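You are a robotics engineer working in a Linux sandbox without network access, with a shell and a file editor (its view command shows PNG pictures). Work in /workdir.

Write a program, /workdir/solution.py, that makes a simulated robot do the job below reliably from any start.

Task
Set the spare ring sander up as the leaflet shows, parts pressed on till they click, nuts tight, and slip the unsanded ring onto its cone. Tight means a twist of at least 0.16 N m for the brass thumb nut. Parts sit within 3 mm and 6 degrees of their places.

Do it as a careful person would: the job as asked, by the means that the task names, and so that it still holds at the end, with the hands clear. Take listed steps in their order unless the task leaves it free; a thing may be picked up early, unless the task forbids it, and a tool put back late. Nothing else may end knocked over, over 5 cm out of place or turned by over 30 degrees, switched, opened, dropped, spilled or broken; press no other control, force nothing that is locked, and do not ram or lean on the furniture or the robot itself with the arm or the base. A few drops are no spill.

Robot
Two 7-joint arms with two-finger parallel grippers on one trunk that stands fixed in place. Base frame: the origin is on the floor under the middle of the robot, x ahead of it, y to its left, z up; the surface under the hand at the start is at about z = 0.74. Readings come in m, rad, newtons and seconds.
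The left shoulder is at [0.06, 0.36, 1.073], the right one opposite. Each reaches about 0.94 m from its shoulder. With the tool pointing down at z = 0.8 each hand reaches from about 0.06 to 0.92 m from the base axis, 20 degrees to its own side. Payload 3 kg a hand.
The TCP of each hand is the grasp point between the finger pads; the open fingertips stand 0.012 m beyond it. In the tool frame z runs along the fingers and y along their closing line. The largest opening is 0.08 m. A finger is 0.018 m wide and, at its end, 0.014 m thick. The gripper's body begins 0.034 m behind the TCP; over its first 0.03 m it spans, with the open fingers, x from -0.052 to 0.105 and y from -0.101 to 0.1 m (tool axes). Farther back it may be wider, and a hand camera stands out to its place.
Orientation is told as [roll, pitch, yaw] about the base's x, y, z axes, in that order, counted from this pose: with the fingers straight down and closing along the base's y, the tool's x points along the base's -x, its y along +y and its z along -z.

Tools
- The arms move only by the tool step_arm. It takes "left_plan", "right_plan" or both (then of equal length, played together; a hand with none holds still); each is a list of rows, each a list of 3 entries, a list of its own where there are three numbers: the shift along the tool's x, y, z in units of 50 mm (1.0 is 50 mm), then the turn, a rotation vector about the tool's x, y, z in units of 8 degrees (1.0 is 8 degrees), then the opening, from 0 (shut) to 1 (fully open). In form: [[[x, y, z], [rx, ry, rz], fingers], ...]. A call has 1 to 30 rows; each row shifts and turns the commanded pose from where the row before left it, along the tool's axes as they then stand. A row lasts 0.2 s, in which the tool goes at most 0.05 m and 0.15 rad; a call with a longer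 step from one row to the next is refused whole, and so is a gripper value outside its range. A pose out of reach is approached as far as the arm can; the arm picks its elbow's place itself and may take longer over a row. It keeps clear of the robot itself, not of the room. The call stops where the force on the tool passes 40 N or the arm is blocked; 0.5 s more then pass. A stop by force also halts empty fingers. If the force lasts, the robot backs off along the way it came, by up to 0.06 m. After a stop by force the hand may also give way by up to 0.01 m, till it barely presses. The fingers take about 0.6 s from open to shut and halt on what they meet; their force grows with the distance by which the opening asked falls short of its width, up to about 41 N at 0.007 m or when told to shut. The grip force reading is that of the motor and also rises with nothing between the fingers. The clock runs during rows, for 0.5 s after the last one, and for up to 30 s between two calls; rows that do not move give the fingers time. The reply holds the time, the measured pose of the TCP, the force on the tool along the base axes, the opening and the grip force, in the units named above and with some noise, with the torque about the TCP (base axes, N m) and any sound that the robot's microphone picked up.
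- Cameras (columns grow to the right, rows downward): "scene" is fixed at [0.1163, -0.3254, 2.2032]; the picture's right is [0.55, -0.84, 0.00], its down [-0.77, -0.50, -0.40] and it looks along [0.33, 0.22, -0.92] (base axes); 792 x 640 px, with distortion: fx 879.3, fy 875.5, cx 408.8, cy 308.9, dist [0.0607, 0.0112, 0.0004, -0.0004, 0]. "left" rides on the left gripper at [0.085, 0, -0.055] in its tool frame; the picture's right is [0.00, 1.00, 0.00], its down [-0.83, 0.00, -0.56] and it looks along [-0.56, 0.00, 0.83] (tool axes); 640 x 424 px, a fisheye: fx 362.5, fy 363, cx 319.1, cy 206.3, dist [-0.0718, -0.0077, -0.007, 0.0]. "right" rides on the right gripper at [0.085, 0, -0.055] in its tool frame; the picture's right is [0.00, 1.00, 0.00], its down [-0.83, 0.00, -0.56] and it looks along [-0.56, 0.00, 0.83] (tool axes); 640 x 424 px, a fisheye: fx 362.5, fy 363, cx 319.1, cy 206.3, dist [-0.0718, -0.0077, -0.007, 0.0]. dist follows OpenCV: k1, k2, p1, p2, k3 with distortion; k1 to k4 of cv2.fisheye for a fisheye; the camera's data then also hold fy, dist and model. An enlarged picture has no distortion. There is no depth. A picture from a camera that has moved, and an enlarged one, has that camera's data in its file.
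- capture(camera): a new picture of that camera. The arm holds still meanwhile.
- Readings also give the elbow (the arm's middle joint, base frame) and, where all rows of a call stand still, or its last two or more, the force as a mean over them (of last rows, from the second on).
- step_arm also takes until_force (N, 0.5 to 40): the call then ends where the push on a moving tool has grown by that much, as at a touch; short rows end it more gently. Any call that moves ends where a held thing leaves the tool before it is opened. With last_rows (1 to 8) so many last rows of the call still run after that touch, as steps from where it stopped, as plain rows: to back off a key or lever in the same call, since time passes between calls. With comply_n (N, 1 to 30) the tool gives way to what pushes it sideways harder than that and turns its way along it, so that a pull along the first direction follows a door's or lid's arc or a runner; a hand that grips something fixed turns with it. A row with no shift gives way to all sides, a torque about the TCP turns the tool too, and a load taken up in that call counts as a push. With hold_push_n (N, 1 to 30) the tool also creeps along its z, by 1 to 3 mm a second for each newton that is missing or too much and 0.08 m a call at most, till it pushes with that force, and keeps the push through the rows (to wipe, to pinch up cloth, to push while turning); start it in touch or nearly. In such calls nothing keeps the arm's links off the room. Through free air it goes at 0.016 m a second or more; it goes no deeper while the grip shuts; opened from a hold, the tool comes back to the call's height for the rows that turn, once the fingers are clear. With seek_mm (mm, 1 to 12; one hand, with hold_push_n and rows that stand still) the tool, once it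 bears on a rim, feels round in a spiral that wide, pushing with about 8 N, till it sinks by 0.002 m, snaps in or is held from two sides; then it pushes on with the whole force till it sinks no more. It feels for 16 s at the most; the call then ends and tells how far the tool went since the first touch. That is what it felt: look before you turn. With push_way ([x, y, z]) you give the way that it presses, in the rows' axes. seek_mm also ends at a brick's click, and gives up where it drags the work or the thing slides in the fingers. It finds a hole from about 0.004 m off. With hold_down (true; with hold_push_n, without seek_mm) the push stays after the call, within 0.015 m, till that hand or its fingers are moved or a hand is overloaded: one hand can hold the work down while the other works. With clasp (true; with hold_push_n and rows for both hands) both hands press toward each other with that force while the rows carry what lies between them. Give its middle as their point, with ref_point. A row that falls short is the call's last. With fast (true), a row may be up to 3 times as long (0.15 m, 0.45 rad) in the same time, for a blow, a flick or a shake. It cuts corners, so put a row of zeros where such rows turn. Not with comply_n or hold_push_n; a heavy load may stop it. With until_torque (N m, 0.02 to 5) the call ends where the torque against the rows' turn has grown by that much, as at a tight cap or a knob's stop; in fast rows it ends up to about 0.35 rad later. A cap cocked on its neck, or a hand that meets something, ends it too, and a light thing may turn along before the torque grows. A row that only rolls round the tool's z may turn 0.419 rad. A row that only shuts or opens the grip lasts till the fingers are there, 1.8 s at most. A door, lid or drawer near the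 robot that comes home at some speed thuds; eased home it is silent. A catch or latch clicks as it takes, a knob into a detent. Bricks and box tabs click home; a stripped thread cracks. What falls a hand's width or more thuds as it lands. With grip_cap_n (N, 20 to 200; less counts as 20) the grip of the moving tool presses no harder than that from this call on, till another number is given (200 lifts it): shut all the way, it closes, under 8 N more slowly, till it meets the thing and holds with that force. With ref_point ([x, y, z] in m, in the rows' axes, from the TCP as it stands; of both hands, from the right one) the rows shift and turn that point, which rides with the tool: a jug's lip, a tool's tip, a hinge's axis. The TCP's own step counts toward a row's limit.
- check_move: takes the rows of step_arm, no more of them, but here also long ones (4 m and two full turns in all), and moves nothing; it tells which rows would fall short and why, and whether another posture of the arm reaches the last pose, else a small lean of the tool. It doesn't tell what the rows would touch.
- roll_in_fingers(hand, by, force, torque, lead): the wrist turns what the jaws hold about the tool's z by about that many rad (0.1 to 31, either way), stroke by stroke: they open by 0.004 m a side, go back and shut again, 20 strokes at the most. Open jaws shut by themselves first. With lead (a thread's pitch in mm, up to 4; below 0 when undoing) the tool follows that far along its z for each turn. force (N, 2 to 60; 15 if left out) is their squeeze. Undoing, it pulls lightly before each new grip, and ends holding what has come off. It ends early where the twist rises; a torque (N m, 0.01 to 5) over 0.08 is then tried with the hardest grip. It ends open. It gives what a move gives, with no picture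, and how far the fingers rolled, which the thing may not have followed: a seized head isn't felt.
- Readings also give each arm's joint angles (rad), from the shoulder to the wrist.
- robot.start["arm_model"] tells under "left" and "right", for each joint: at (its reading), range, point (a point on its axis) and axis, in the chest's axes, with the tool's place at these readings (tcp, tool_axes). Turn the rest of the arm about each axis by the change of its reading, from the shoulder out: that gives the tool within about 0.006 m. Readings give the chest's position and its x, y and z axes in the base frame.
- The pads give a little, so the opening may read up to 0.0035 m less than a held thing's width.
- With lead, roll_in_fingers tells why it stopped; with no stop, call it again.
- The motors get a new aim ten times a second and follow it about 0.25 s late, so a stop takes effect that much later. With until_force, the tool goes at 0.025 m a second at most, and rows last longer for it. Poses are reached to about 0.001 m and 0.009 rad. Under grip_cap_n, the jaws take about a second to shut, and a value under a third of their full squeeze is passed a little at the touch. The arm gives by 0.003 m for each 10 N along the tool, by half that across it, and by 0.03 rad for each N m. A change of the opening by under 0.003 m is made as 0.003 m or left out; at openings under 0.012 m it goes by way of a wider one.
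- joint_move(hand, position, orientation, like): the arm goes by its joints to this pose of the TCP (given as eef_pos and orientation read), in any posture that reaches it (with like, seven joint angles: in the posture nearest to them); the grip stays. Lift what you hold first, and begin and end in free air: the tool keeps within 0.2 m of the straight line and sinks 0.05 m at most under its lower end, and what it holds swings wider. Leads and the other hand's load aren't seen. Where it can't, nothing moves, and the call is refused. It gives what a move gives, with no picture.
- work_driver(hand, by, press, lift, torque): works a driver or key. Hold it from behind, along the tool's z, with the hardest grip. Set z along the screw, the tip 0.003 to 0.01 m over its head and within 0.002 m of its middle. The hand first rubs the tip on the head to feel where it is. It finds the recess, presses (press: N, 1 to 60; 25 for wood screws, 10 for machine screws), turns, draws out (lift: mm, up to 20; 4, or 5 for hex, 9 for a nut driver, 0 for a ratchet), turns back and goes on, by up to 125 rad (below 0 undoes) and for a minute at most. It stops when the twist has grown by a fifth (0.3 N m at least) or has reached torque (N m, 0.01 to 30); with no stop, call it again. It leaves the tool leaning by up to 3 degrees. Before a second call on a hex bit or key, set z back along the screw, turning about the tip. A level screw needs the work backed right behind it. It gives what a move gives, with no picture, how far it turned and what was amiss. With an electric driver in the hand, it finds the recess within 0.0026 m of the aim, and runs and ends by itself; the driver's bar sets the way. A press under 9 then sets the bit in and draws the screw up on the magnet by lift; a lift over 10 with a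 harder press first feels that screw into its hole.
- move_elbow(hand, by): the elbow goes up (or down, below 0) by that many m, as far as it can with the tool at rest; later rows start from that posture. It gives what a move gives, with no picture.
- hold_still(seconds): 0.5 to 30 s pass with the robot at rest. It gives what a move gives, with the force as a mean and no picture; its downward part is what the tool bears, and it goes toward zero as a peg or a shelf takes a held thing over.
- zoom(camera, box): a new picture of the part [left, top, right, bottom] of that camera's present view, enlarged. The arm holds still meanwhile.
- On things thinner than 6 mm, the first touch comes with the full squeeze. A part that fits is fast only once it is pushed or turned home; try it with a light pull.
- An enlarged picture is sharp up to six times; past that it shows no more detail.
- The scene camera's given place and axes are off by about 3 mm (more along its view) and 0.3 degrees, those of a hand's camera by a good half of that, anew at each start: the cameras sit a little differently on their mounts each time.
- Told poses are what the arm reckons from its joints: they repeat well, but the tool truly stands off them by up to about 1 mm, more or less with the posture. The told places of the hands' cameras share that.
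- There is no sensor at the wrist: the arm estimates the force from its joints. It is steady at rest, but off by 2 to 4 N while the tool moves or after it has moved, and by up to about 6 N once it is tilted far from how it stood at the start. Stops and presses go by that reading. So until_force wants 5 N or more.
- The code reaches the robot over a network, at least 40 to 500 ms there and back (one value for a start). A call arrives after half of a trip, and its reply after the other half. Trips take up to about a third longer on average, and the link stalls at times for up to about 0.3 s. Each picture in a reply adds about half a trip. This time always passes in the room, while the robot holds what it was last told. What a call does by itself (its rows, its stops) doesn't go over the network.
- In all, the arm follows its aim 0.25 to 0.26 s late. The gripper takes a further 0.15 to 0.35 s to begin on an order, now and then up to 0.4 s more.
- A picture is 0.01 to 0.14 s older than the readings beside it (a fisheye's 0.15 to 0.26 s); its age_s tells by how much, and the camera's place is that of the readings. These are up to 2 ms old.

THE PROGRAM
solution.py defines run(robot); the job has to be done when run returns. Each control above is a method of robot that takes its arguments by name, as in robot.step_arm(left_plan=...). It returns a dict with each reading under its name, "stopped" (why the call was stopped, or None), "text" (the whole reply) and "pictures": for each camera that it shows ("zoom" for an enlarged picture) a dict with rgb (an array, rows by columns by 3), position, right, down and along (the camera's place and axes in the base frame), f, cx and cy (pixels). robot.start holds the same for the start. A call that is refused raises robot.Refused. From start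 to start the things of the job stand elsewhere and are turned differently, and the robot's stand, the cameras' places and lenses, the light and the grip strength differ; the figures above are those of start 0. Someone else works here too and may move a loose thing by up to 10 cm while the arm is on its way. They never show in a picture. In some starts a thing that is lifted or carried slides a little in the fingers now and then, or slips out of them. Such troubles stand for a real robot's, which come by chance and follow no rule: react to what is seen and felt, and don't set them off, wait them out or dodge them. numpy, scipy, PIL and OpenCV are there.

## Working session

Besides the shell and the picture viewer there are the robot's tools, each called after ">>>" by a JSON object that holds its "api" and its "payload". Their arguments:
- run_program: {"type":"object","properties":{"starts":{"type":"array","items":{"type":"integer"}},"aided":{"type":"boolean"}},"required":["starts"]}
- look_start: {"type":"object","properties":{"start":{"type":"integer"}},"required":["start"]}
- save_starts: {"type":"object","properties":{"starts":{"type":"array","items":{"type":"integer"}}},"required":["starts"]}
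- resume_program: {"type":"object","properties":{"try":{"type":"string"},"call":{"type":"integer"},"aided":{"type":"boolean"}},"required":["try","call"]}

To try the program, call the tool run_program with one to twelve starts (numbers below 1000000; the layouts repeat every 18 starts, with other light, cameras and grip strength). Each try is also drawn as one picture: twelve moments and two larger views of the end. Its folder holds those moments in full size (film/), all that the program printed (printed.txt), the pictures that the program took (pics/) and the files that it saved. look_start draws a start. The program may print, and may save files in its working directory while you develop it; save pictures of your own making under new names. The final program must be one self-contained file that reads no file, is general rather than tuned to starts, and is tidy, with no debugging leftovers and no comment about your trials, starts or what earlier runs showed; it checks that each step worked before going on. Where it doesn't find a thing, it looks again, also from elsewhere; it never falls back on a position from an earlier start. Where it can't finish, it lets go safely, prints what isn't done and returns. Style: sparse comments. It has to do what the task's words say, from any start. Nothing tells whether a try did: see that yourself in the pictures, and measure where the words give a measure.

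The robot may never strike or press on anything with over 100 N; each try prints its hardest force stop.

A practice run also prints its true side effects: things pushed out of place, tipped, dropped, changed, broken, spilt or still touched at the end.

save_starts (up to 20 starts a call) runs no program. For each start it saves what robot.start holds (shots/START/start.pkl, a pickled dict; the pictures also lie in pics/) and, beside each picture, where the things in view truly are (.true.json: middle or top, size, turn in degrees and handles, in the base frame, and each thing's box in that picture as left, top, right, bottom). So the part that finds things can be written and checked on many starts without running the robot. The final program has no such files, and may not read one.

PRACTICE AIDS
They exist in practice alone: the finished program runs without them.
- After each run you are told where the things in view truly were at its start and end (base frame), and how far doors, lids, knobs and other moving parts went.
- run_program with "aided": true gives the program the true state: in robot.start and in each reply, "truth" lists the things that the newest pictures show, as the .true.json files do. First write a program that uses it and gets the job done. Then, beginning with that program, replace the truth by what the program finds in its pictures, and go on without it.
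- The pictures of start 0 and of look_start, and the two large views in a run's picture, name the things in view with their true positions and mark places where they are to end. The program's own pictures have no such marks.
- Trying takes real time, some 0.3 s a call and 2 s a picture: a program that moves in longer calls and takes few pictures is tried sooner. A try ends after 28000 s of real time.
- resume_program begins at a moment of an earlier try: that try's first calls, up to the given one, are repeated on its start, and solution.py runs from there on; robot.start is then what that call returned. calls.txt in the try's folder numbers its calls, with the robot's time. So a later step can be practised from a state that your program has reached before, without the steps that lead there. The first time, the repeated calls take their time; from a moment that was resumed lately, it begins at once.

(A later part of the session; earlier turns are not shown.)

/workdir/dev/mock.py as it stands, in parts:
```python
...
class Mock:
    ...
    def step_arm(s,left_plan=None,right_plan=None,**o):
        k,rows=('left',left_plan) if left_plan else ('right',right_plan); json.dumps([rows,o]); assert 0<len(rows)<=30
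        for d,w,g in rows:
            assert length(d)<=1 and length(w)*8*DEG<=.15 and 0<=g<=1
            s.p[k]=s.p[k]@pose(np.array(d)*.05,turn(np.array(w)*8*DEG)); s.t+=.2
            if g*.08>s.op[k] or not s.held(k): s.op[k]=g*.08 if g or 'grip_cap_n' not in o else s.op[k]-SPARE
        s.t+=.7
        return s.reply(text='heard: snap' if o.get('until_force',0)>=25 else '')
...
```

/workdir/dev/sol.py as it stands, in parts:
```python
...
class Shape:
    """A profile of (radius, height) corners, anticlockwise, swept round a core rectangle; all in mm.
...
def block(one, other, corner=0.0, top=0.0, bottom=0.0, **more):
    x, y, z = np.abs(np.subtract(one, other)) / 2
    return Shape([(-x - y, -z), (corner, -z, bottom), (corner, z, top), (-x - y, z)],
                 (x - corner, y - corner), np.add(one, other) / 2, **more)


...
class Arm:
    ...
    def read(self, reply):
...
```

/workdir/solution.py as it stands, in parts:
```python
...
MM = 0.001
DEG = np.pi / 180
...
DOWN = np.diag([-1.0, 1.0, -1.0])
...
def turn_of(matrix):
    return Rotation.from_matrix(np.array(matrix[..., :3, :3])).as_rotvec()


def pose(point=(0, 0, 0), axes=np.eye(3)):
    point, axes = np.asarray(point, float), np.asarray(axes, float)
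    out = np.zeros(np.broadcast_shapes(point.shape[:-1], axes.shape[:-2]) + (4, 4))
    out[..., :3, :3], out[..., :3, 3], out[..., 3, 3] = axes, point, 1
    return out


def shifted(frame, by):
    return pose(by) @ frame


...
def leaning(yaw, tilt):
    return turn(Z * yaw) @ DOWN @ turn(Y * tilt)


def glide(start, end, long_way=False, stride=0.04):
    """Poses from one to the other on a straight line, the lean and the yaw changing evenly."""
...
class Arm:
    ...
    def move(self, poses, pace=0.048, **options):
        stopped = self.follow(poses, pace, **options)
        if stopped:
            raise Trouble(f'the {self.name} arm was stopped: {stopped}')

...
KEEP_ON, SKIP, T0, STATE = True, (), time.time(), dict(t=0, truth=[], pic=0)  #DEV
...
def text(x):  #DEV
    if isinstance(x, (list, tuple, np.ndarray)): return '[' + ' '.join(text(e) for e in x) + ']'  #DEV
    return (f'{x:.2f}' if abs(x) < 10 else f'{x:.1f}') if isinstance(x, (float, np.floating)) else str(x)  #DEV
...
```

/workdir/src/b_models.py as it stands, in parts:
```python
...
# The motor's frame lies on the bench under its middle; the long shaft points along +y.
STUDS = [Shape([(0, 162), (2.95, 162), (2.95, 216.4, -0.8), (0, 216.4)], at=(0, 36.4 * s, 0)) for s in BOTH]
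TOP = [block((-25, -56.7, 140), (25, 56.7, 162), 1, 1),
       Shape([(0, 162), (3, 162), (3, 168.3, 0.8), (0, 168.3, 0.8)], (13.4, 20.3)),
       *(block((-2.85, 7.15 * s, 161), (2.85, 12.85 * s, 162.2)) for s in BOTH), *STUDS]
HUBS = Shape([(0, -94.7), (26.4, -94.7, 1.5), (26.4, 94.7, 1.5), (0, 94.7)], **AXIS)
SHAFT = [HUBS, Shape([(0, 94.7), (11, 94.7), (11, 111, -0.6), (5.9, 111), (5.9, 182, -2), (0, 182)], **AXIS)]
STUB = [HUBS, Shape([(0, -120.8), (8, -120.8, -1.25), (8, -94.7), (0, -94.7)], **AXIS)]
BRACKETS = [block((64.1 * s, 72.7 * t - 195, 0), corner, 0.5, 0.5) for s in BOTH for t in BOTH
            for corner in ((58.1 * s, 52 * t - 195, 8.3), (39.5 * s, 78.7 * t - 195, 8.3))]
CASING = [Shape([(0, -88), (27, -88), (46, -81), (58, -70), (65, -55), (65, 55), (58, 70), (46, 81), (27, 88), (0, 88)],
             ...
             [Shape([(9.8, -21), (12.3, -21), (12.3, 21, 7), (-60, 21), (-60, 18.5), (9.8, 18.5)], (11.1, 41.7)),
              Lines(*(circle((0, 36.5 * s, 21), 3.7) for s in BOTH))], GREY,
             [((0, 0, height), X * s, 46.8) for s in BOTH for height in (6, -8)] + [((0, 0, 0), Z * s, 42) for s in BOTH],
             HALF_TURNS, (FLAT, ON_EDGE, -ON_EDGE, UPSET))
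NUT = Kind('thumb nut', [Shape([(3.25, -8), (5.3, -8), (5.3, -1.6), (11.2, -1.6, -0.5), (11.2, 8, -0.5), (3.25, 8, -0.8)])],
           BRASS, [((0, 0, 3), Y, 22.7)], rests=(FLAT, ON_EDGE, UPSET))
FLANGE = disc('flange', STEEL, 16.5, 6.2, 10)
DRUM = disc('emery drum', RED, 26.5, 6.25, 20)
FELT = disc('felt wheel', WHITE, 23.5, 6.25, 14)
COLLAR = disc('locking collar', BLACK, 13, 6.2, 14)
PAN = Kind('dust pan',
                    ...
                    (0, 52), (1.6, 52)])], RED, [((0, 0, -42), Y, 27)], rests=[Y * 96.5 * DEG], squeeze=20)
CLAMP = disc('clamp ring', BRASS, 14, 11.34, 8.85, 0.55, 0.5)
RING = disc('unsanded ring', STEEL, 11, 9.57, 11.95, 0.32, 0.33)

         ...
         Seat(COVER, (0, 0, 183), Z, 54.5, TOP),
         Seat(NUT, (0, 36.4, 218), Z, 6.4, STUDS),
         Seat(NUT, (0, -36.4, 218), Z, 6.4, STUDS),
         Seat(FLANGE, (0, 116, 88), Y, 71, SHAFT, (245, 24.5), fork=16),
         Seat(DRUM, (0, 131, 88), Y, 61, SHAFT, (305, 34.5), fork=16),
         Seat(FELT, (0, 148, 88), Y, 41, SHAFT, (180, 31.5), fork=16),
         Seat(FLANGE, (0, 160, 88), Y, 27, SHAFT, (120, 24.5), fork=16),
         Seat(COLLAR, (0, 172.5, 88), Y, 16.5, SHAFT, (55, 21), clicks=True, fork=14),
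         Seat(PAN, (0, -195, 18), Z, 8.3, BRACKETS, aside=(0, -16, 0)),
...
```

View /tmp/m.png

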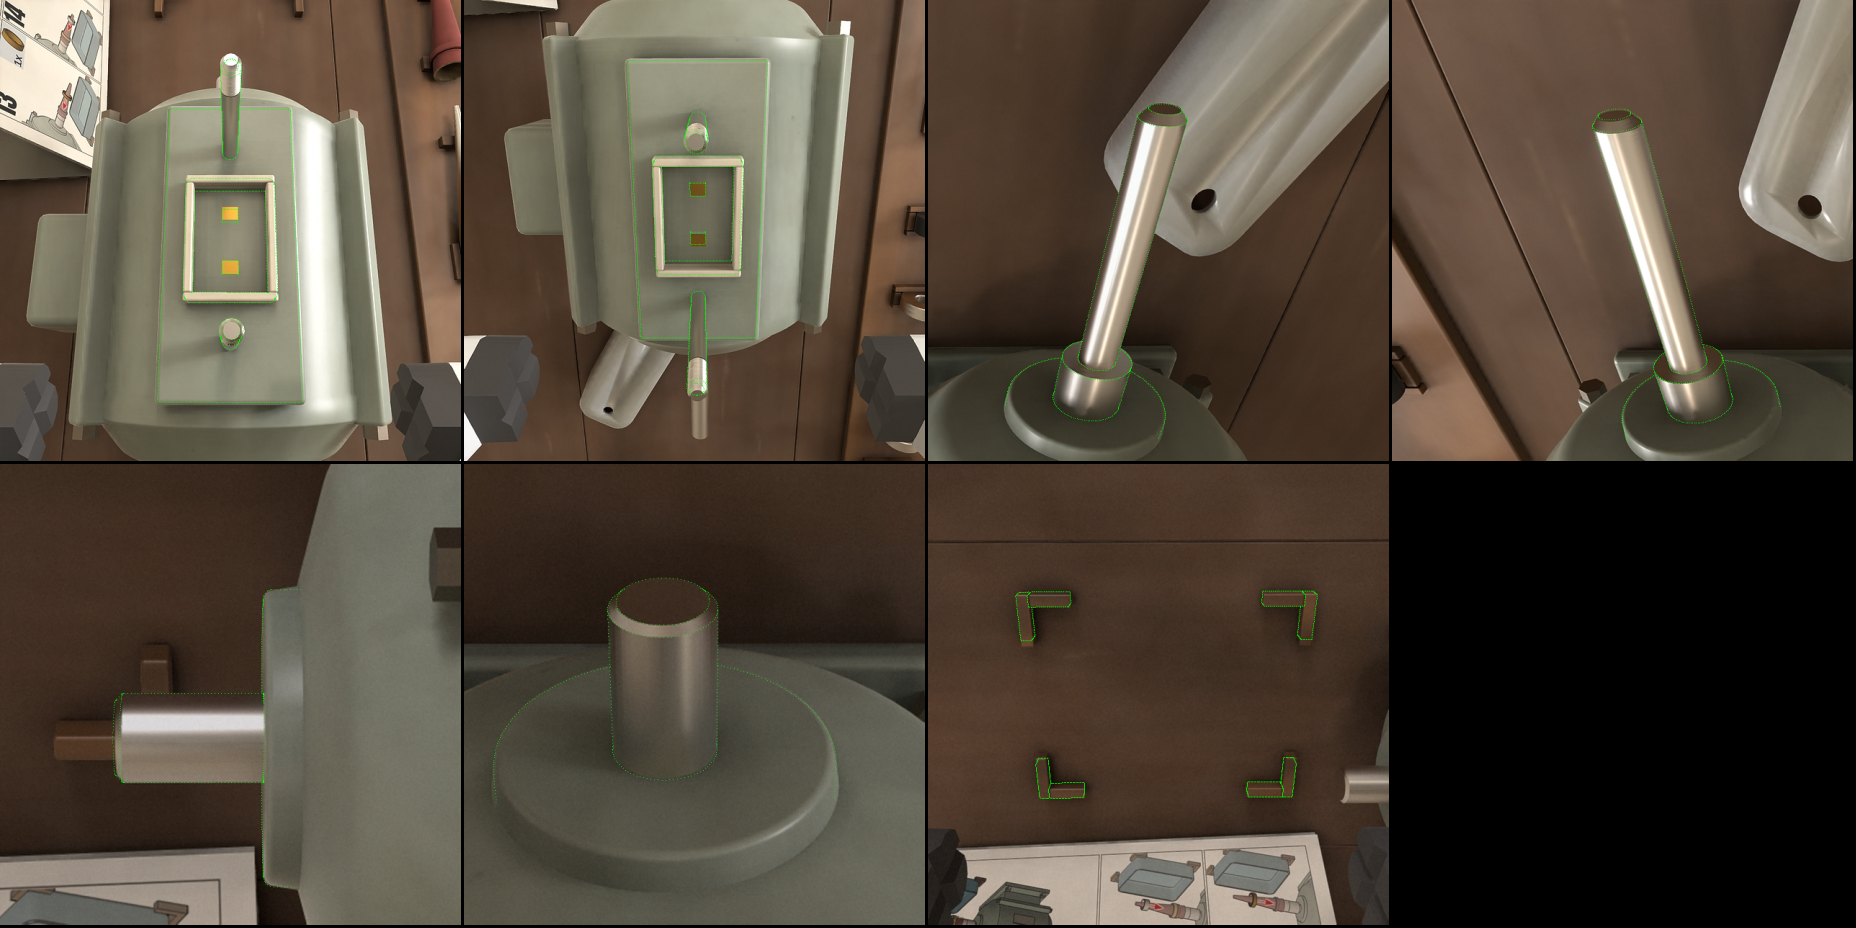

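```bash
cd /workdir && python3 - <<'E'
import re
p='src/b_models.py'; s=open(p).read()
for a,b in [
("(2.95, 216.4, -0.8), (0, 216.4)], at=(0, 36.4 * s, 0))","(2.95, 217, -0.8), (0, 217)], at=(0, 36.5 * s, 0))"),
("block((-25, -56.7, 140), (25, 56.7, 162), 1, 1)","block((-25, -57, 140), (25, 57, 162), 1, 1)"),
("(3, 168.3, 0.8), (0, 168.3, 0.8)], (13.4, 20.3))","(3, 168.4, 0.8), (0, 168.4, 0.8)], (13.5, 20.3))"),
("block((-2.85, 7.15 * s, 161), (2.85, 12.85 * s, 162.2))","block((-3, 7.5 * s, 161), (3, 12.6 * s, 162.2))"),
("(11, 111, -0.6), (5.9, 111), (5.9, 182, -2), (0, 182)]","(11, 111), (5.96, 111), (5.96, 183, -2), (0, 183)]"),
("[(0, -120.8), (8, -120.8, -1.25)","[(0, -121), (8, -121, -1.25)"),
("block((64.1 * s, 72.7 * t - 195, 0), corner, 0.5, 0.5)","block((64 * s, 73 * t - 195, 0), corner, 0.5, 0.5)"),
("((58.1 * s, 52 * t - 195, 8.3), (39.5 * s, 78.7 * t - 195, 8.3))","((58 * s, 52 * t - 195, 8), (39.5 * s, 79 * t - 195, 8))"),
("[Shape([(3.25, -8), (5.3, -8), (5.3, -1.6), (11.2, -1.6, -0.5), (11.2, 8, -0.5), (3.25, 8, -0.8)])]","[Shape([(3.3, -8), (5.3, -8), (5.3, -1.3), (12, -1.3), (12, 8, -0.62), (3.3, 8, -0.85)])]"),
("BRASS, [((0, 0, 3), Y, 22.7)]","BRASS, [((0, 0, 3), Y, 24)]"),
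("STEEL, 16.5, 6.2, 10)","STEEL, 16.95, 6.34, 10.05)"),("RED, 26.5, 6.25, 20)","RED, 26.9, 6.34, 20)"),("WHITE, 23.5, 6.25, 14)","WHITE, 23.94, 6.34, 14)"),
("BLACK, 13, 6.2, 14)","BLACK, 12.95, 6.22, 14)"),("BRASS, 14, 11.34, 8.85, 0.55, 0.5)","BRASS, 14.32, 11.53, 9, 0.6, 0.47)"),
("STEEL, 11, 9.57, 11.95, 0.32, 0.33)","STEEL, 11.17, 9.66, 12.05, 0.33, 0.35)"),
("(0, 36.4, 218), Z, 6.4","(0, 36.5, 218), Z, 7"),("(0, -36.4, 218), Z, 6.4","(0, -36.5, 218), Z, 7"),
("Y, 71, SHAFT","Y, 72, SHAFT"),("Y, 61, SHAFT","Y, 62, SHAFT"),("Y, 41, SHAFT","Y, 42, SHAFT"),("Y, 27, SHAFT","Y, 28, SHAFT"),("Y, 16.5, SHAFT","Y, 17.5, SHAFT"),
("(245, 24.5)","(245, 24.8)"),("(120, 24.5)","(120, 24.8)"),("(305, 34.5)","(305, 34.6)"),("(180, 31.5)","(180, 31.7)"),
("(0, 36.5 * s, 21), 3.7)","(0, 36.5 * s, 21), 3.7)"),
]:
    assert a in s,a
    s=s.replace(a,b)
open(p,'w').write(s)
E
sed -n 55,135p runs/011_start0/log.txt | cut -c1-200
```

```text
130 approach left 2.02 push 0.30 of 8 F [-0.90 0.30 1.00] True
130 fit flange [67] share 0.00 moved [0.00 0.00 0.00] [0.00 0.00 0.00] true-est [0.53 1.24 1.77]
130 fit flange [67] share 0.00 moved [0.00 0.00 0.00] [0.00 0.00 0.00] true-est [0.53 1.24 1.77]
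135 fit flange [69] share 0.89 moved [-0.59 0.43 0.90] [-1.26 -2.19 -1.44] true-est [-0.20 1.45 2.73]
137 settle 8.82 0.24
138 settle 0.29 0.43
139 settle 0.43 0.50
143 approach left 69.5 push 3.47 of 8 F [0.80 3.50 -2.60] True
145 approach left 69.7 push 3.58 of 8 F [-0.30 3.60 -1.70] True
151 STOPPED stopped in row 3 (left hand): it sank and bears again, or is held from two sides; the commanded pose is now the measured one
151 felt -1.48 [-1.52 -1.48 -2.70]
151 fit flange [77] share 0.35 moved [0.49 0.14 0.59] [-0.45 -0.22 -0.34] true-est [0.49 1.94 3.49]
151 fit flange [77] share 0.00 moved [-5.40 0.21 6.53] [-0.73 -5.31 -0.81] true-est [0.70 9.44 7.56]
157 fit flange [79] share 0.97 moved [-1.24 0.40 1.38] [-1.26 -0.93 -1.08] true-est [0.46 2.98 3.96]
159 settle 8.71 0.14
160 settle 1.23 0.29
161 settle 1.28 0.21
165 approach left 69.9 push 0.39 of 8 F [0.80 0.40 -0.30] True
167 approach left 69.9 push 0.19 of 8 F [0.50 0.20 -0.10] True
171 STOPPED stopped in row 3 (left hand): it sank and bears again, or is held from two sides; the commanded pose is now the measured one
171 felt 59.6 [-1.72 59.6 -3.50]
171 fit flange [87] share 0.44 moved [-0.56 0.25 0.98] [-0.95 0.20 -0.68] true-est [0.63 3.72 4.67]
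174 TROUBLE flange it does not go on
176 fit flange [90] share 0.29 moved [-1.65 0.04 -1.93] [-0.15 -1.28 -0.09] true-est [3.97 3.88 2.99]
176 fit flange [90] share 0.43 moved [1.99 0.06 -0.44] [-0.24 -4.02 -0.22] true-est [2.39 1.46 4.76]
181 approach left -0.57 push -0.88 of 6 F [-0.10 1.70 -0.80] False
184 == carry flange left -120/-15 > -90/-15 True 0.24
187 fit flange [96] share 0.57 moved [2.66 2.51 0.13] [0.00 0.00 -2.80] true-est [-0.84 1.82 1.14]
191 approach left 0.56 push 0.59 of 10 F [0.20 0.40 0.60] False
191 settle 0.69 0.15
192 settle 0.65 0.15
193 settle 0.76 0.15
196 gripped 32.9 for 33.0
200 fit flange [105] share 0.00 moved [0.00 0.00 0.00] [0.00 0.00 0.00] true-est [-0.02 1.76 0.32]
200 fit flange [105] share 0.00 moved [0.00 0.00 0.00] [0.00 0.00 0.00] true-est [-0.02 1.76 0.32]
200 TROUBLE flange it is not seen in the fingers
203 fit flange [107] share 0.00 moved [0.00 0.00 0.00] [0.00 0.00 0.00] true-est [0.91 0.80 0.15]
203 fit flange [107] share 0.00 moved [0.00 0.00 0.00] [0.00 0.00 0.00] true-est [0.91 0.80 0.15]
207 approach left 1.31 push 2.18 of 6 F [0.00 -0.30 2.20] False
210 == carry flange left -120/-15 > -90/-15 True 0.24
213 fit flange [113] share 0.65 moved [2.16 -1.95 0.42] [0.00 0.00 -1.45] true-est [0.24 1.74 0.85]
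217 approach left 0.08 push 0.67 of 10 F [0.00 -1.10 0.70] False
217 settle 0.49 0.08
218 settle 0.53 0.08
219 settle 1.23 0.08
222 gripped 32.7 for 33.0
226 fit flange [122] share 0.00 moved [0.00 0.00 0.00] [0.00 0.00 0.00] true-est [-0.50 2.41 1.07]
226 fit flange [122] share 0.00 moved [0.00 0.00 0.00] [0.00 0.00 0.00] true-est [-0.50 2.41 1.07]
226 TROUBLE flange it is not seen in the fingers
229 fit flange [124] share 0.00 moved [0.00 0.00 0.00] [0.00 0.00 0.00] true-est [1.36 1.24 1.04]
229 fit flange [124] share 0.00 moved [0.00 0.00 0.00] [0.00 0.00 0.00] true-est [1.36 1.24 1.04]
233 approach left 0.47 push 0.45 of 6 F [0.50 -1.10 0.50] False
236 == carry emery drum left -90/-15 > -90/-15 True 0.21
239 fit emery drum [130] share 0.94 moved [0.82 2.31 1.73] [0.00 0.00 -0.02] true-est [-0.87 -1.27 -1.66]
243 approach left -0.31 push -0.47 of 10 F [-0.40 1.60 -0.40] False
243 settle 0.79 0.34
244 settle 0.77 0.20
245 settle 0.57 0.20
248 gripped 52.4 for 53.0
252 fit emery drum [139] share 0.00 moved [0.00 0.00 0.00] [0.00 0.00 0.00] true-est [0.30 -1.75 -0.09]
252 fit emery drum [139] share 0.00 moved [0.00 0.00 0.00] [0.00 0.00 0.00] true-est [0.30 -1.75 -0.09]
252 TROUBLE emery drum it is not seen in the fingers
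256 fit emery drum [141] share 0.00 moved [0.00 0.00 0.00] [0.00 0.00 0.00] true-est [0.37 -1.05 0.72]
256 fit emery drum [141] share 0.00 moved [0.00 0.00 0.00] [0.00 0.00 0.00] true-est [0.37 -1.05 0.72]
261 approach left 1.45 push 3.39 of 6 F [-0.40 1.40 3.40] False
264 == carry emery drum left -60/-10 > -90/-10 True 0.29
266 fit emery drum [147] share 0.58 moved [0.67 -3.45 0.29] [0.00 0.00 0.29] true-est [-0.70 0.10 0.93]
270 approach left 0.21 push 0.07 of 10 F [-0.60 0.50 0.10] False
270 settle 0.60 0.39
271 settle 1.13 0.23
272 settle 0.79 0.30
275 gripped 52.4 for 53.0
280 fit emery drum [156] share 0.00 moved [0.00 0.00 0.00] [0.00 0.00 0.00] true-est [0.47 0.67 0.10]
280 fit emery drum [156] share 0.00 moved [0.00 0.00 0.00] [0.00 0.00 0.00] true-est [0.47 0.67 0.10]
280 TROUBLE emery drum it is not seen in the fingers
285 fit emery drum [158] share 0.00 moved [0.00 0.00 0.00] [0.00 0.00 0.00] true-est [-0.09 -0.12 0.61]
285 fit emery drum [158] share 0.00 moved [0.00 0.00 0.00] [0.00 0.00 0.00] true-est [-0.09 -0.12 0.61]
289 approach left 1.61 push 3.41 of 6 F [-1.00 0.50 3.40] False
293 == carry emery drum left -60/-10 > -90/-10 True 0.36
294 fit emery drum [164] share 0.89 moved [-2.26 -0.58 2.52] [0.00 0.00 0.04] true-est [0.04 -1.70 -1.29]
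298 approach left -0.06 push 0.20 of 10 F [0.90 -0.60 0.30] False
```

```bash
cd /workdir && awk '$1>=88 && $1<=150' runs/011_start0/calls.log | cut -c1-330 | sed 's/ elbow.* W [0-9]*//' | head -50
```

```text
90 45 l [663.3 195.2 993.7] -90/-15 F [0.40 0.40 -0.10] op 79.9 q [0.55 0.30 -0.36 1.91 0.45 0.94 -1.63] room 1.68 [left joints allow a turn about the tool's z of: [2.094, -3.84]]
90 46 picture
93 47 l [812.0 194.3 993.3] -90/-15 F [0.00 0.00 0.00] op 79.9 q [0.33 0.81 -0.29 1.10 0.50 1.26 -1.59] room 1.72 [left joints allow a turn about the tool's z of: [2.094, -3.84]]
93 48 picture
97 49 l [561.9 300.7 833.0] -90/-15 F [1.30 0.40 0.30] op 44.0 q [0.41 0.34 -0.30 2.35 0.72 0.56 -2.08] room 0.84 [left joints allow a turn about the tool's z of: [2.793, -4.363]]
97 50 picture
99 51 l [562.7 301.0 782.7] -88/-15 F [-0.40 0.70 1.10] op 44.0 q [0.35 0.47 -0.23 2.30 0.84 0.50 -2.16] room 0.64 [left joints allow a turn about the tool's z of: [2.793, -4.363]]
100 52 l [562.8 301.2 773.4] -88/-15 F [0.90 -0.10 0.50] op 44.0 q [0.34 0.49 -0.21 2.29 0.87 0.47 -2.19] room 0.58 [left joints allow a turn about the tool's z of: [2.793, -4.363]]
102 53 l [562.7 301.3 773.4] -88/-15 F [0.30 0.10 -1.20] op 32.7 q [0.34 0.49 -0.21 2.29 0.88 0.46 -2.19] room 0.57 [left joints allow a turn about the tool's z of: [2.793, -4.363]]
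104 54 l [562.6 301.7 833.1] -88/-15 F [0.40 0.90 -0.30] op 32.7 q [0.43 0.34 -0.33 2.34 0.72 0.56 -2.05] room 0.83 [left joints allow a turn about the tool's z of: [1.745, -4.363]]
106 55 l [737.1 257.0 837.2] -90/-15 F [-0.50 0.10 0.60] op 32.7 q [0.36 0.73 -0.30 1.66 0.64 0.84 -1.88] room 1.49 [left joints allow a turn about the tool's z of: [2.618, -4.189]]
106 56 picture
108 57 l [738.7 257.5 838.4] -91/-14 F [1.20 -0.50 -0.80] op 32.7 q [0.37 0.74 -0.31 1.63 0.61 0.87 -1.87] room 1.56 [left joints allow a turn about the tool's z of: [2.618, -4.189]]
109 58 l [738.7 248.5 838.0] -91/-13 F [0.30 0.70 -0.80] op 32.7 q [0.39 0.74 -0.31 1.63 0.60 0.86 -1.84] room 1.54 [left joints allow a turn about the tool's z of: [2.618, -4.189]]
110 59 l [738.8 248.9 838.7] -91/-14 F [1.70 1.70 -1.60] op 32.7 q [0.38 0.74 -0.31 1.63 0.61 0.86 -1.85] room 1.56 [left joints allow a turn about the tool's z of: [2.618, -4.189]]
111 60 l [737.8 249.0 837.7] -91/-14 F [0.30 1.40 -1.40] op 32.7 q [0.38 0.74 -0.31 1.64 0.61 0.85 -1.85] room 1.52 [left joints allow a turn about the tool's z of: [2.618, -4.189]]
118 61 l [737.2 207.0 837.0] -91/-14 F [3.50 -0.60 -5.70] op 32.7 q [0.42 0.76 -0.29 1.61 0.59 0.85 -1.78] room 1.54 [left joints allow a turn about the tool's z of: [2.618, -4.014] stopped in row 29 (left hand): the force on the tool changed by as much as was asked; the commanded pose now lies on th
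120 62 l [737.0 201.2 837.1] -91/-14 F [-0.60 -1.80 -6.10] op 32.7 q [0.43 0.76 -0.28 1.60 0.59 0.85 -1.77] room 1.55 [left joints allow a turn about the tool's z of: [2.618, -4.014] stopped in row 7 (left hand): the force on the tool changed by as much as was asked; the commanded pose now lies on th
122 63 l [737.2 195.9 837.0] -91/-14 F [-0.60 -0.50 -6.00] op 32.7 q [0.43 0.76 -0.28 1.60 0.58 0.85 -1.76] room 1.54 [left joints allow a turn about the tool's z of: [2.618, -4.014] stopped in row 7 (left hand): the force on the tool changed by as much as was asked; the commanded pose now lies on th
124 64 l [737.3 193.4 836.9] -91/-13 F [0.00 0.10 -2.50] op 32.7 q [0.43 0.76 -0.28 1.59 0.58 0.85 -1.75] room 1.54 [left joints allow a turn about the tool's z of: [2.618, -4.014] stopped in row 5 (left hand): the force on the tool changed by as much as was asked; the commanded pose now lies on the 
127 65 l [737.3 177.2 836.8] -91/-13 F [-1.40 1.70 -2.20] op 32.7 q [0.45 0.77 -0.27 1.58 0.57 0.85 -1.73] room 1.54 [left joints allow a turn about the tool's z of: [2.618, -4.014] stopped in row 12 (left hand): the force on the tool changed by as much as was asked; the commanded pose now lies on th
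130 66 l [737.3 173.3 836.6] -91/-14 F [-0.60 1.70 -0.40] op 32.7 q [0.45 0.77 -0.26 1.58 0.58 0.84 -1.72] room 1.53 [left joints allow a turn about the tool's z of: [2.618, -4.014] stopped in row 7 (left hand): the force on the tool changed by as much as was asked; the commanded pose now lies on the
130 67 picture
135 68 l [736.4 257.1 836.2] -91/-14 F [0.50 -1.80 -0.60] op 32.7 q [0.34 0.73 -0.27 1.64 0.57 0.85 -1.85] room 1.54 [left joints allow a turn about the tool's z of: [2.618, -4.189]]
135 69 picture
137 70 l [738.7 257.9 839.5] -92/-12/1 F [1.50 0.30 -2.50] op 32.7 q [0.35 0.74 -0.29 1.61 0.52 0.88 -1.82] room 1.64 [left joints allow a turn about the tool's z of: [2.443, -4.189]]
138 71 l [739.1 248.9 839.1] -93/-11 F [0.70 0.00 -0.30] op 32.7 q [0.36 0.74 -0.28 1.61 0.52 0.87 -1.81] room 1.61 [left joints allow a turn about the tool's z of: [2.618, -4.189]]
139 72 l [739.2 249.1 838.9] -92/-12/1 F [0.40 0.00 -0.30] op 32.7 q [0.36 0.74 -0.28 1.61 0.53 0.87 -1.82] room 1.62 [left joints allow a turn about the tool's z of: [2.618, -4.189]]
141 73 l [738.8 249.8 840.0] -92/-12/1 F [0.50 -0.80 -1.80] op 32.7 q [0.36 0.74 -0.28 1.61 0.52 0.88 -1.81] room 1.64 [left joints allow a turn about the tool's z of: [2.618, -4.189]]
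143 74 l [738.5 241.1 838.4] -93/-11/2 F [1.30 2.70 -4.40] op 32.7 q [0.37 0.75 -0.28 1.60 0.51 0.88 -1.80] room 1.64 [left joints allow a turn about the tool's z of: [2.618, -4.014] stopped in row 9 (left hand): the force on the tool changed by as much as was asked; the commanded pose now lies on th
145 75 l [738.7 241.3 838.6] -93/-11/2 F [0.20 2.80 -3.50] op 32.7 q [0.36 0.75 -0.27 1.60 0.51 0.88 -1.80] room 1.64 [left joints allow a turn about the tool's z of: [2.618, -4.014] stopped in row 4 (left hand): the force on the tool changed by as much as was asked; the commanded pose now lies on th
```

```bash
cd /workdir && cat > dev/x1.py <<'E'


def run(robot):
    out = open('log.txt', 'w')
    for name, goal, way in (('left', pose((0.737, 0.27, 0.95), leaning(-90 * DEG, -15 * DEG)), -Y), ('right', pose((0.737, -0.2, 1.05), leaning(20 * DEG, 0)), -Z)):
        arm = Arm(robot, name)
        arm.move(glide(arm.pose, goal), rest=1)
        cmd = [goal.copy()]
        def rep(tag):
            print(name[0], tag, text((arm.pose - cmd[0])[:3, 3] / MM), text(turn_of(arm.pose[:3, :3] @ cmd[0][:3, :3].T) / DEG), 'F', text(arm.force), f"t {STATE['t']:.1f}", file=out, flush=True)
        def step(d, n=1, rest=0, **o):
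            rows = [[(np.array(d) @ cmd[0][:3, :3] / n / 0.05).tolist(), [0, 0, 0], 1]] * n + [[[0, 0, 0], [0, 0, 0], 1]] * rest
            s = arm.read(robot.step_arm(**{name + '_plan': rows}, **o)); cmd[0] = shifted(cmd[0], d)
            return s
        rep('arrived')
        for _ in range(3):
            arm.read(robot.hold_still(seconds=1)); rep('still')
        for _ in range(3):
            step(0 * X); rep('zero')
        for _ in range(5):
            step(0.4 * MM * X, rest=1); rep('+0.4x')
        for _ in range(3):
            step(-1 * MM * X, rest=1); rep('-1x')
        for _ in range(3):
            step(-0.6 * MM * Z, rest=3); rep('-0.6z r3')
        for pace in (1, 2, 4, 8):
            for sign in (1, 1, -1, -1):
                step(way * 16 * MM * sign, 16 // pace); rep(f'16mm pace {pace} {sign}')
        for sign in (1, -1, 1, -1):
            step(way * 40 * MM * sign, 2); rep(f'40 {sign}')
            arm.read(robot.hold_still(seconds=1)); rep('still')
        for force in (6, 8, 10, 12):
            for pace in (1, 3):
                s = step(way * 30 * MM, 30 // pace, until_force=force); rep(f'until {force} pace {pace} stop {bool(s)}')
                if s: cmd[0] = shifted(cmd[0], way * ((arm.pose - cmd[0])[:3, 3] @ way))
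                step((goal - cmd[0])[:3, 3], 2); rep('back')
        arm.move(glide(arm.pose, pose((0.4, 0.5 * arm.side, 1.12), DOWN)))
E
cat src/?_*.py dev/x1.py > solution.py; grep -o "stopped in row 29.*" runs/011_start0/calls.log | head -1
```

```text
stopped in row 29 (left hand): the force on the tool changed by as much as was asked; the commanded pose now lies on the row's line, as far along as the tool got]
```

>>> {"api": "run_program", "payload": {"starts": [0,7]}}

```text
start 0: the program ran to its end; ended at 250 s after 118 calls; force stops 0; side effects: none; picture: runs/012_start0/film.png
truly, at the start (base frame, m): blue dust pan middle [0.694, -0.442, 0.758], turned -9.0 degrees; unsanded ring middle [0.562, -0.33, 0.759], turned 90.0 degrees; steel flange middle [0.562, 0.17, 0.765], turned -90.0 degrees; emery drum middle [0.562, 0.355, 0.774], turned -90.0 degrees; hard felt wheel middle [0.562, 0.23, 0.772], turned -90.0 degrees; steel flange middle [0.562, 0.295, 0.765], turned -90.0 degrees; capacitor cover middle [0.794, 0.223, 0.761], turned 61.0 degrees; steel taper middle [0.562, -0.027, 0.76], turned -118.0 degrees; sandpaper cone middle [0.562, -0.18, 0.761], turned 90.0 degrees; brass clamp ring middle [0.562, -0.275, 0.762], turned -180.0 degrees; black locking collar middle [0.562, 0.105, 0.761], turned 0.0 degrees; black capacitor middle [0.82, 0.389, 0.753], turned -22.0 degrees; brass thumb nut middle [0.723, 0.422, 0.748], turned 116.0 degrees; brass thumb nut middle [0.367, 0.169, 0.748], turned 14.0 degrees
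truly, at the end (base frame, m): blue dust pan middle [0.694, -0.442, 0.758], turned -9.0 degrees; unsanded ring middle [0.562, -0.33, 0.759], turned 90.0 degrees; steel flange middle [0.562, 0.17, 0.765], turned -90.0 degrees; emery drum middle [0.562, 0.355, 0.774], turned -90.0 degrees; hard felt wheel middle [0.562, 0.23, 0.772], turned -90.0 degrees; steel flange middle [0.562, 0.295, 0.765], turned -90.0 degrees; capacitor cover middle [0.794, 0.223, 0.761], turned 61.0 degrees; steel taper middle [0.562, -0.027, 0.76], turned -118.0 degrees; sandpaper cone middle [0.562, -0.18, 0.761], turned 90.0 degrees; brass clamp ring middle [0.562, -0.275, 0.762], turned -180.0 degrees; black locking collar middle [0.562, 0.105, 0.761], turned 0.0 degrees; black capacitor middle [0.82, 0.389, 0.753], turned -22.0 degrees; brass thumb nut middle [0.723, 0.422, 0.748], turned 116.0 degrees; brass thumb nut middle [0.367, 0.169, 0.748], turned 14.0 degrees; large plain band middle [0.552, 0.624, 0.745], turned -50.0 degrees; largest turquoise ring middle [0.612, 0.598, 0.746], turned -66.0 degrees

start 7: the program ran to its end; ended at 227 s after 118 calls; force stops 0; side effects: none; picture: runs/012_start7/film.png
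truly, at the start (base frame, m): blue dust pan middle [0.651, -0.475, 0.758], turned -164.0 degrees; unsanded ring middle [0.562, -0.33, 0.759], turned 90.0 degrees; steel flange middle [0.562, 0.17, 0.765], turned -90.0 degrees; emery drum middle [0.562, 0.355, 0.774], turned -90.0 degrees; hard felt wheel middle [0.562, 0.23, 0.772], turned -90.0 degrees; steel flange middle [0.562, 0.295, 0.765], turned -90.0 degrees; capacitor cover middle [0.735, 0.466, 0.761], turned -140.0 degrees; steel taper middle [0.562, -0.027, 0.76], turned -118.0 degrees; sandpaper cone middle [0.562, -0.18, 0.761], turned 90.0 degrees; brass clamp ring middle [0.562, -0.275, 0.762], turned -180.0 degrees; black locking collar middle [0.562, 0.105, 0.761], turned 0.0 degrees; black capacitor middle [0.823, 0.303, 0.753], turned -154.0 degrees; brass thumb nut middle [0.738, 0.311, 0.748], turned -46.0 degrees; brass thumb nut middle [0.673, 0.182, 0.748], turned -178.0 degrees
truly, at the end (base frame, m): blue dust pan middle [0.651, -0.475, 0.758], turned -164.0 degrees; unsanded ring middle [0.562, -0.33, 0.759], turned 90.0 degrees; steel flange middle [0.562, 0.17, 0.765], turned -90.0 degrees; emery drum middle [0.562, 0.355, 0.774], turned -90.0 degrees; hard felt wheel middle [0.562, 0.23, 0.772], turned -90.0 degrees; steel flange middle [0.562, 0.295, 0.765], turned -90.0 degrees; capacitor cover middle [0.735, 0.466, 0.761], turned -140.0 degrees; steel taper middle [0.562, -0.027, 0.76], turned -118.0 degrees; sandpaper cone middle [0.562, -0.18, 0.761], turned 90.0 degrees; brass clamp ring middle [0.562, -0.275, 0.762], turned -180.0 degrees; black locking collar middle [0.562, 0.105, 0.761], turned 0.0 degrees; black capacitor middle [0.823, 0.303, 0.753], turned -154.0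 degrees; brass thumb nut middle [0.738, 0.311, 0.748], turned -46.0 degrees; brass thumb nut middle [0.673, 0.182, 0.748], turned -178.0 degrees; large plain band middle [0.552, 0.624, 0.745], turned -50.0 degrees; largest turquoise ring middle [0.612, 0.598, 0.746], turned -66.0 degrees
```

```bash
cd /workdir && paste <(cut -c1-90 runs/012_start0/log.txt | sed 's/ F .*//' ) <(sed 's/^[^[]*//' runs/012_start7/log.txt) | column -t -s$'\t' | cut -c1-170
```

```text
bash: column: command not found
```

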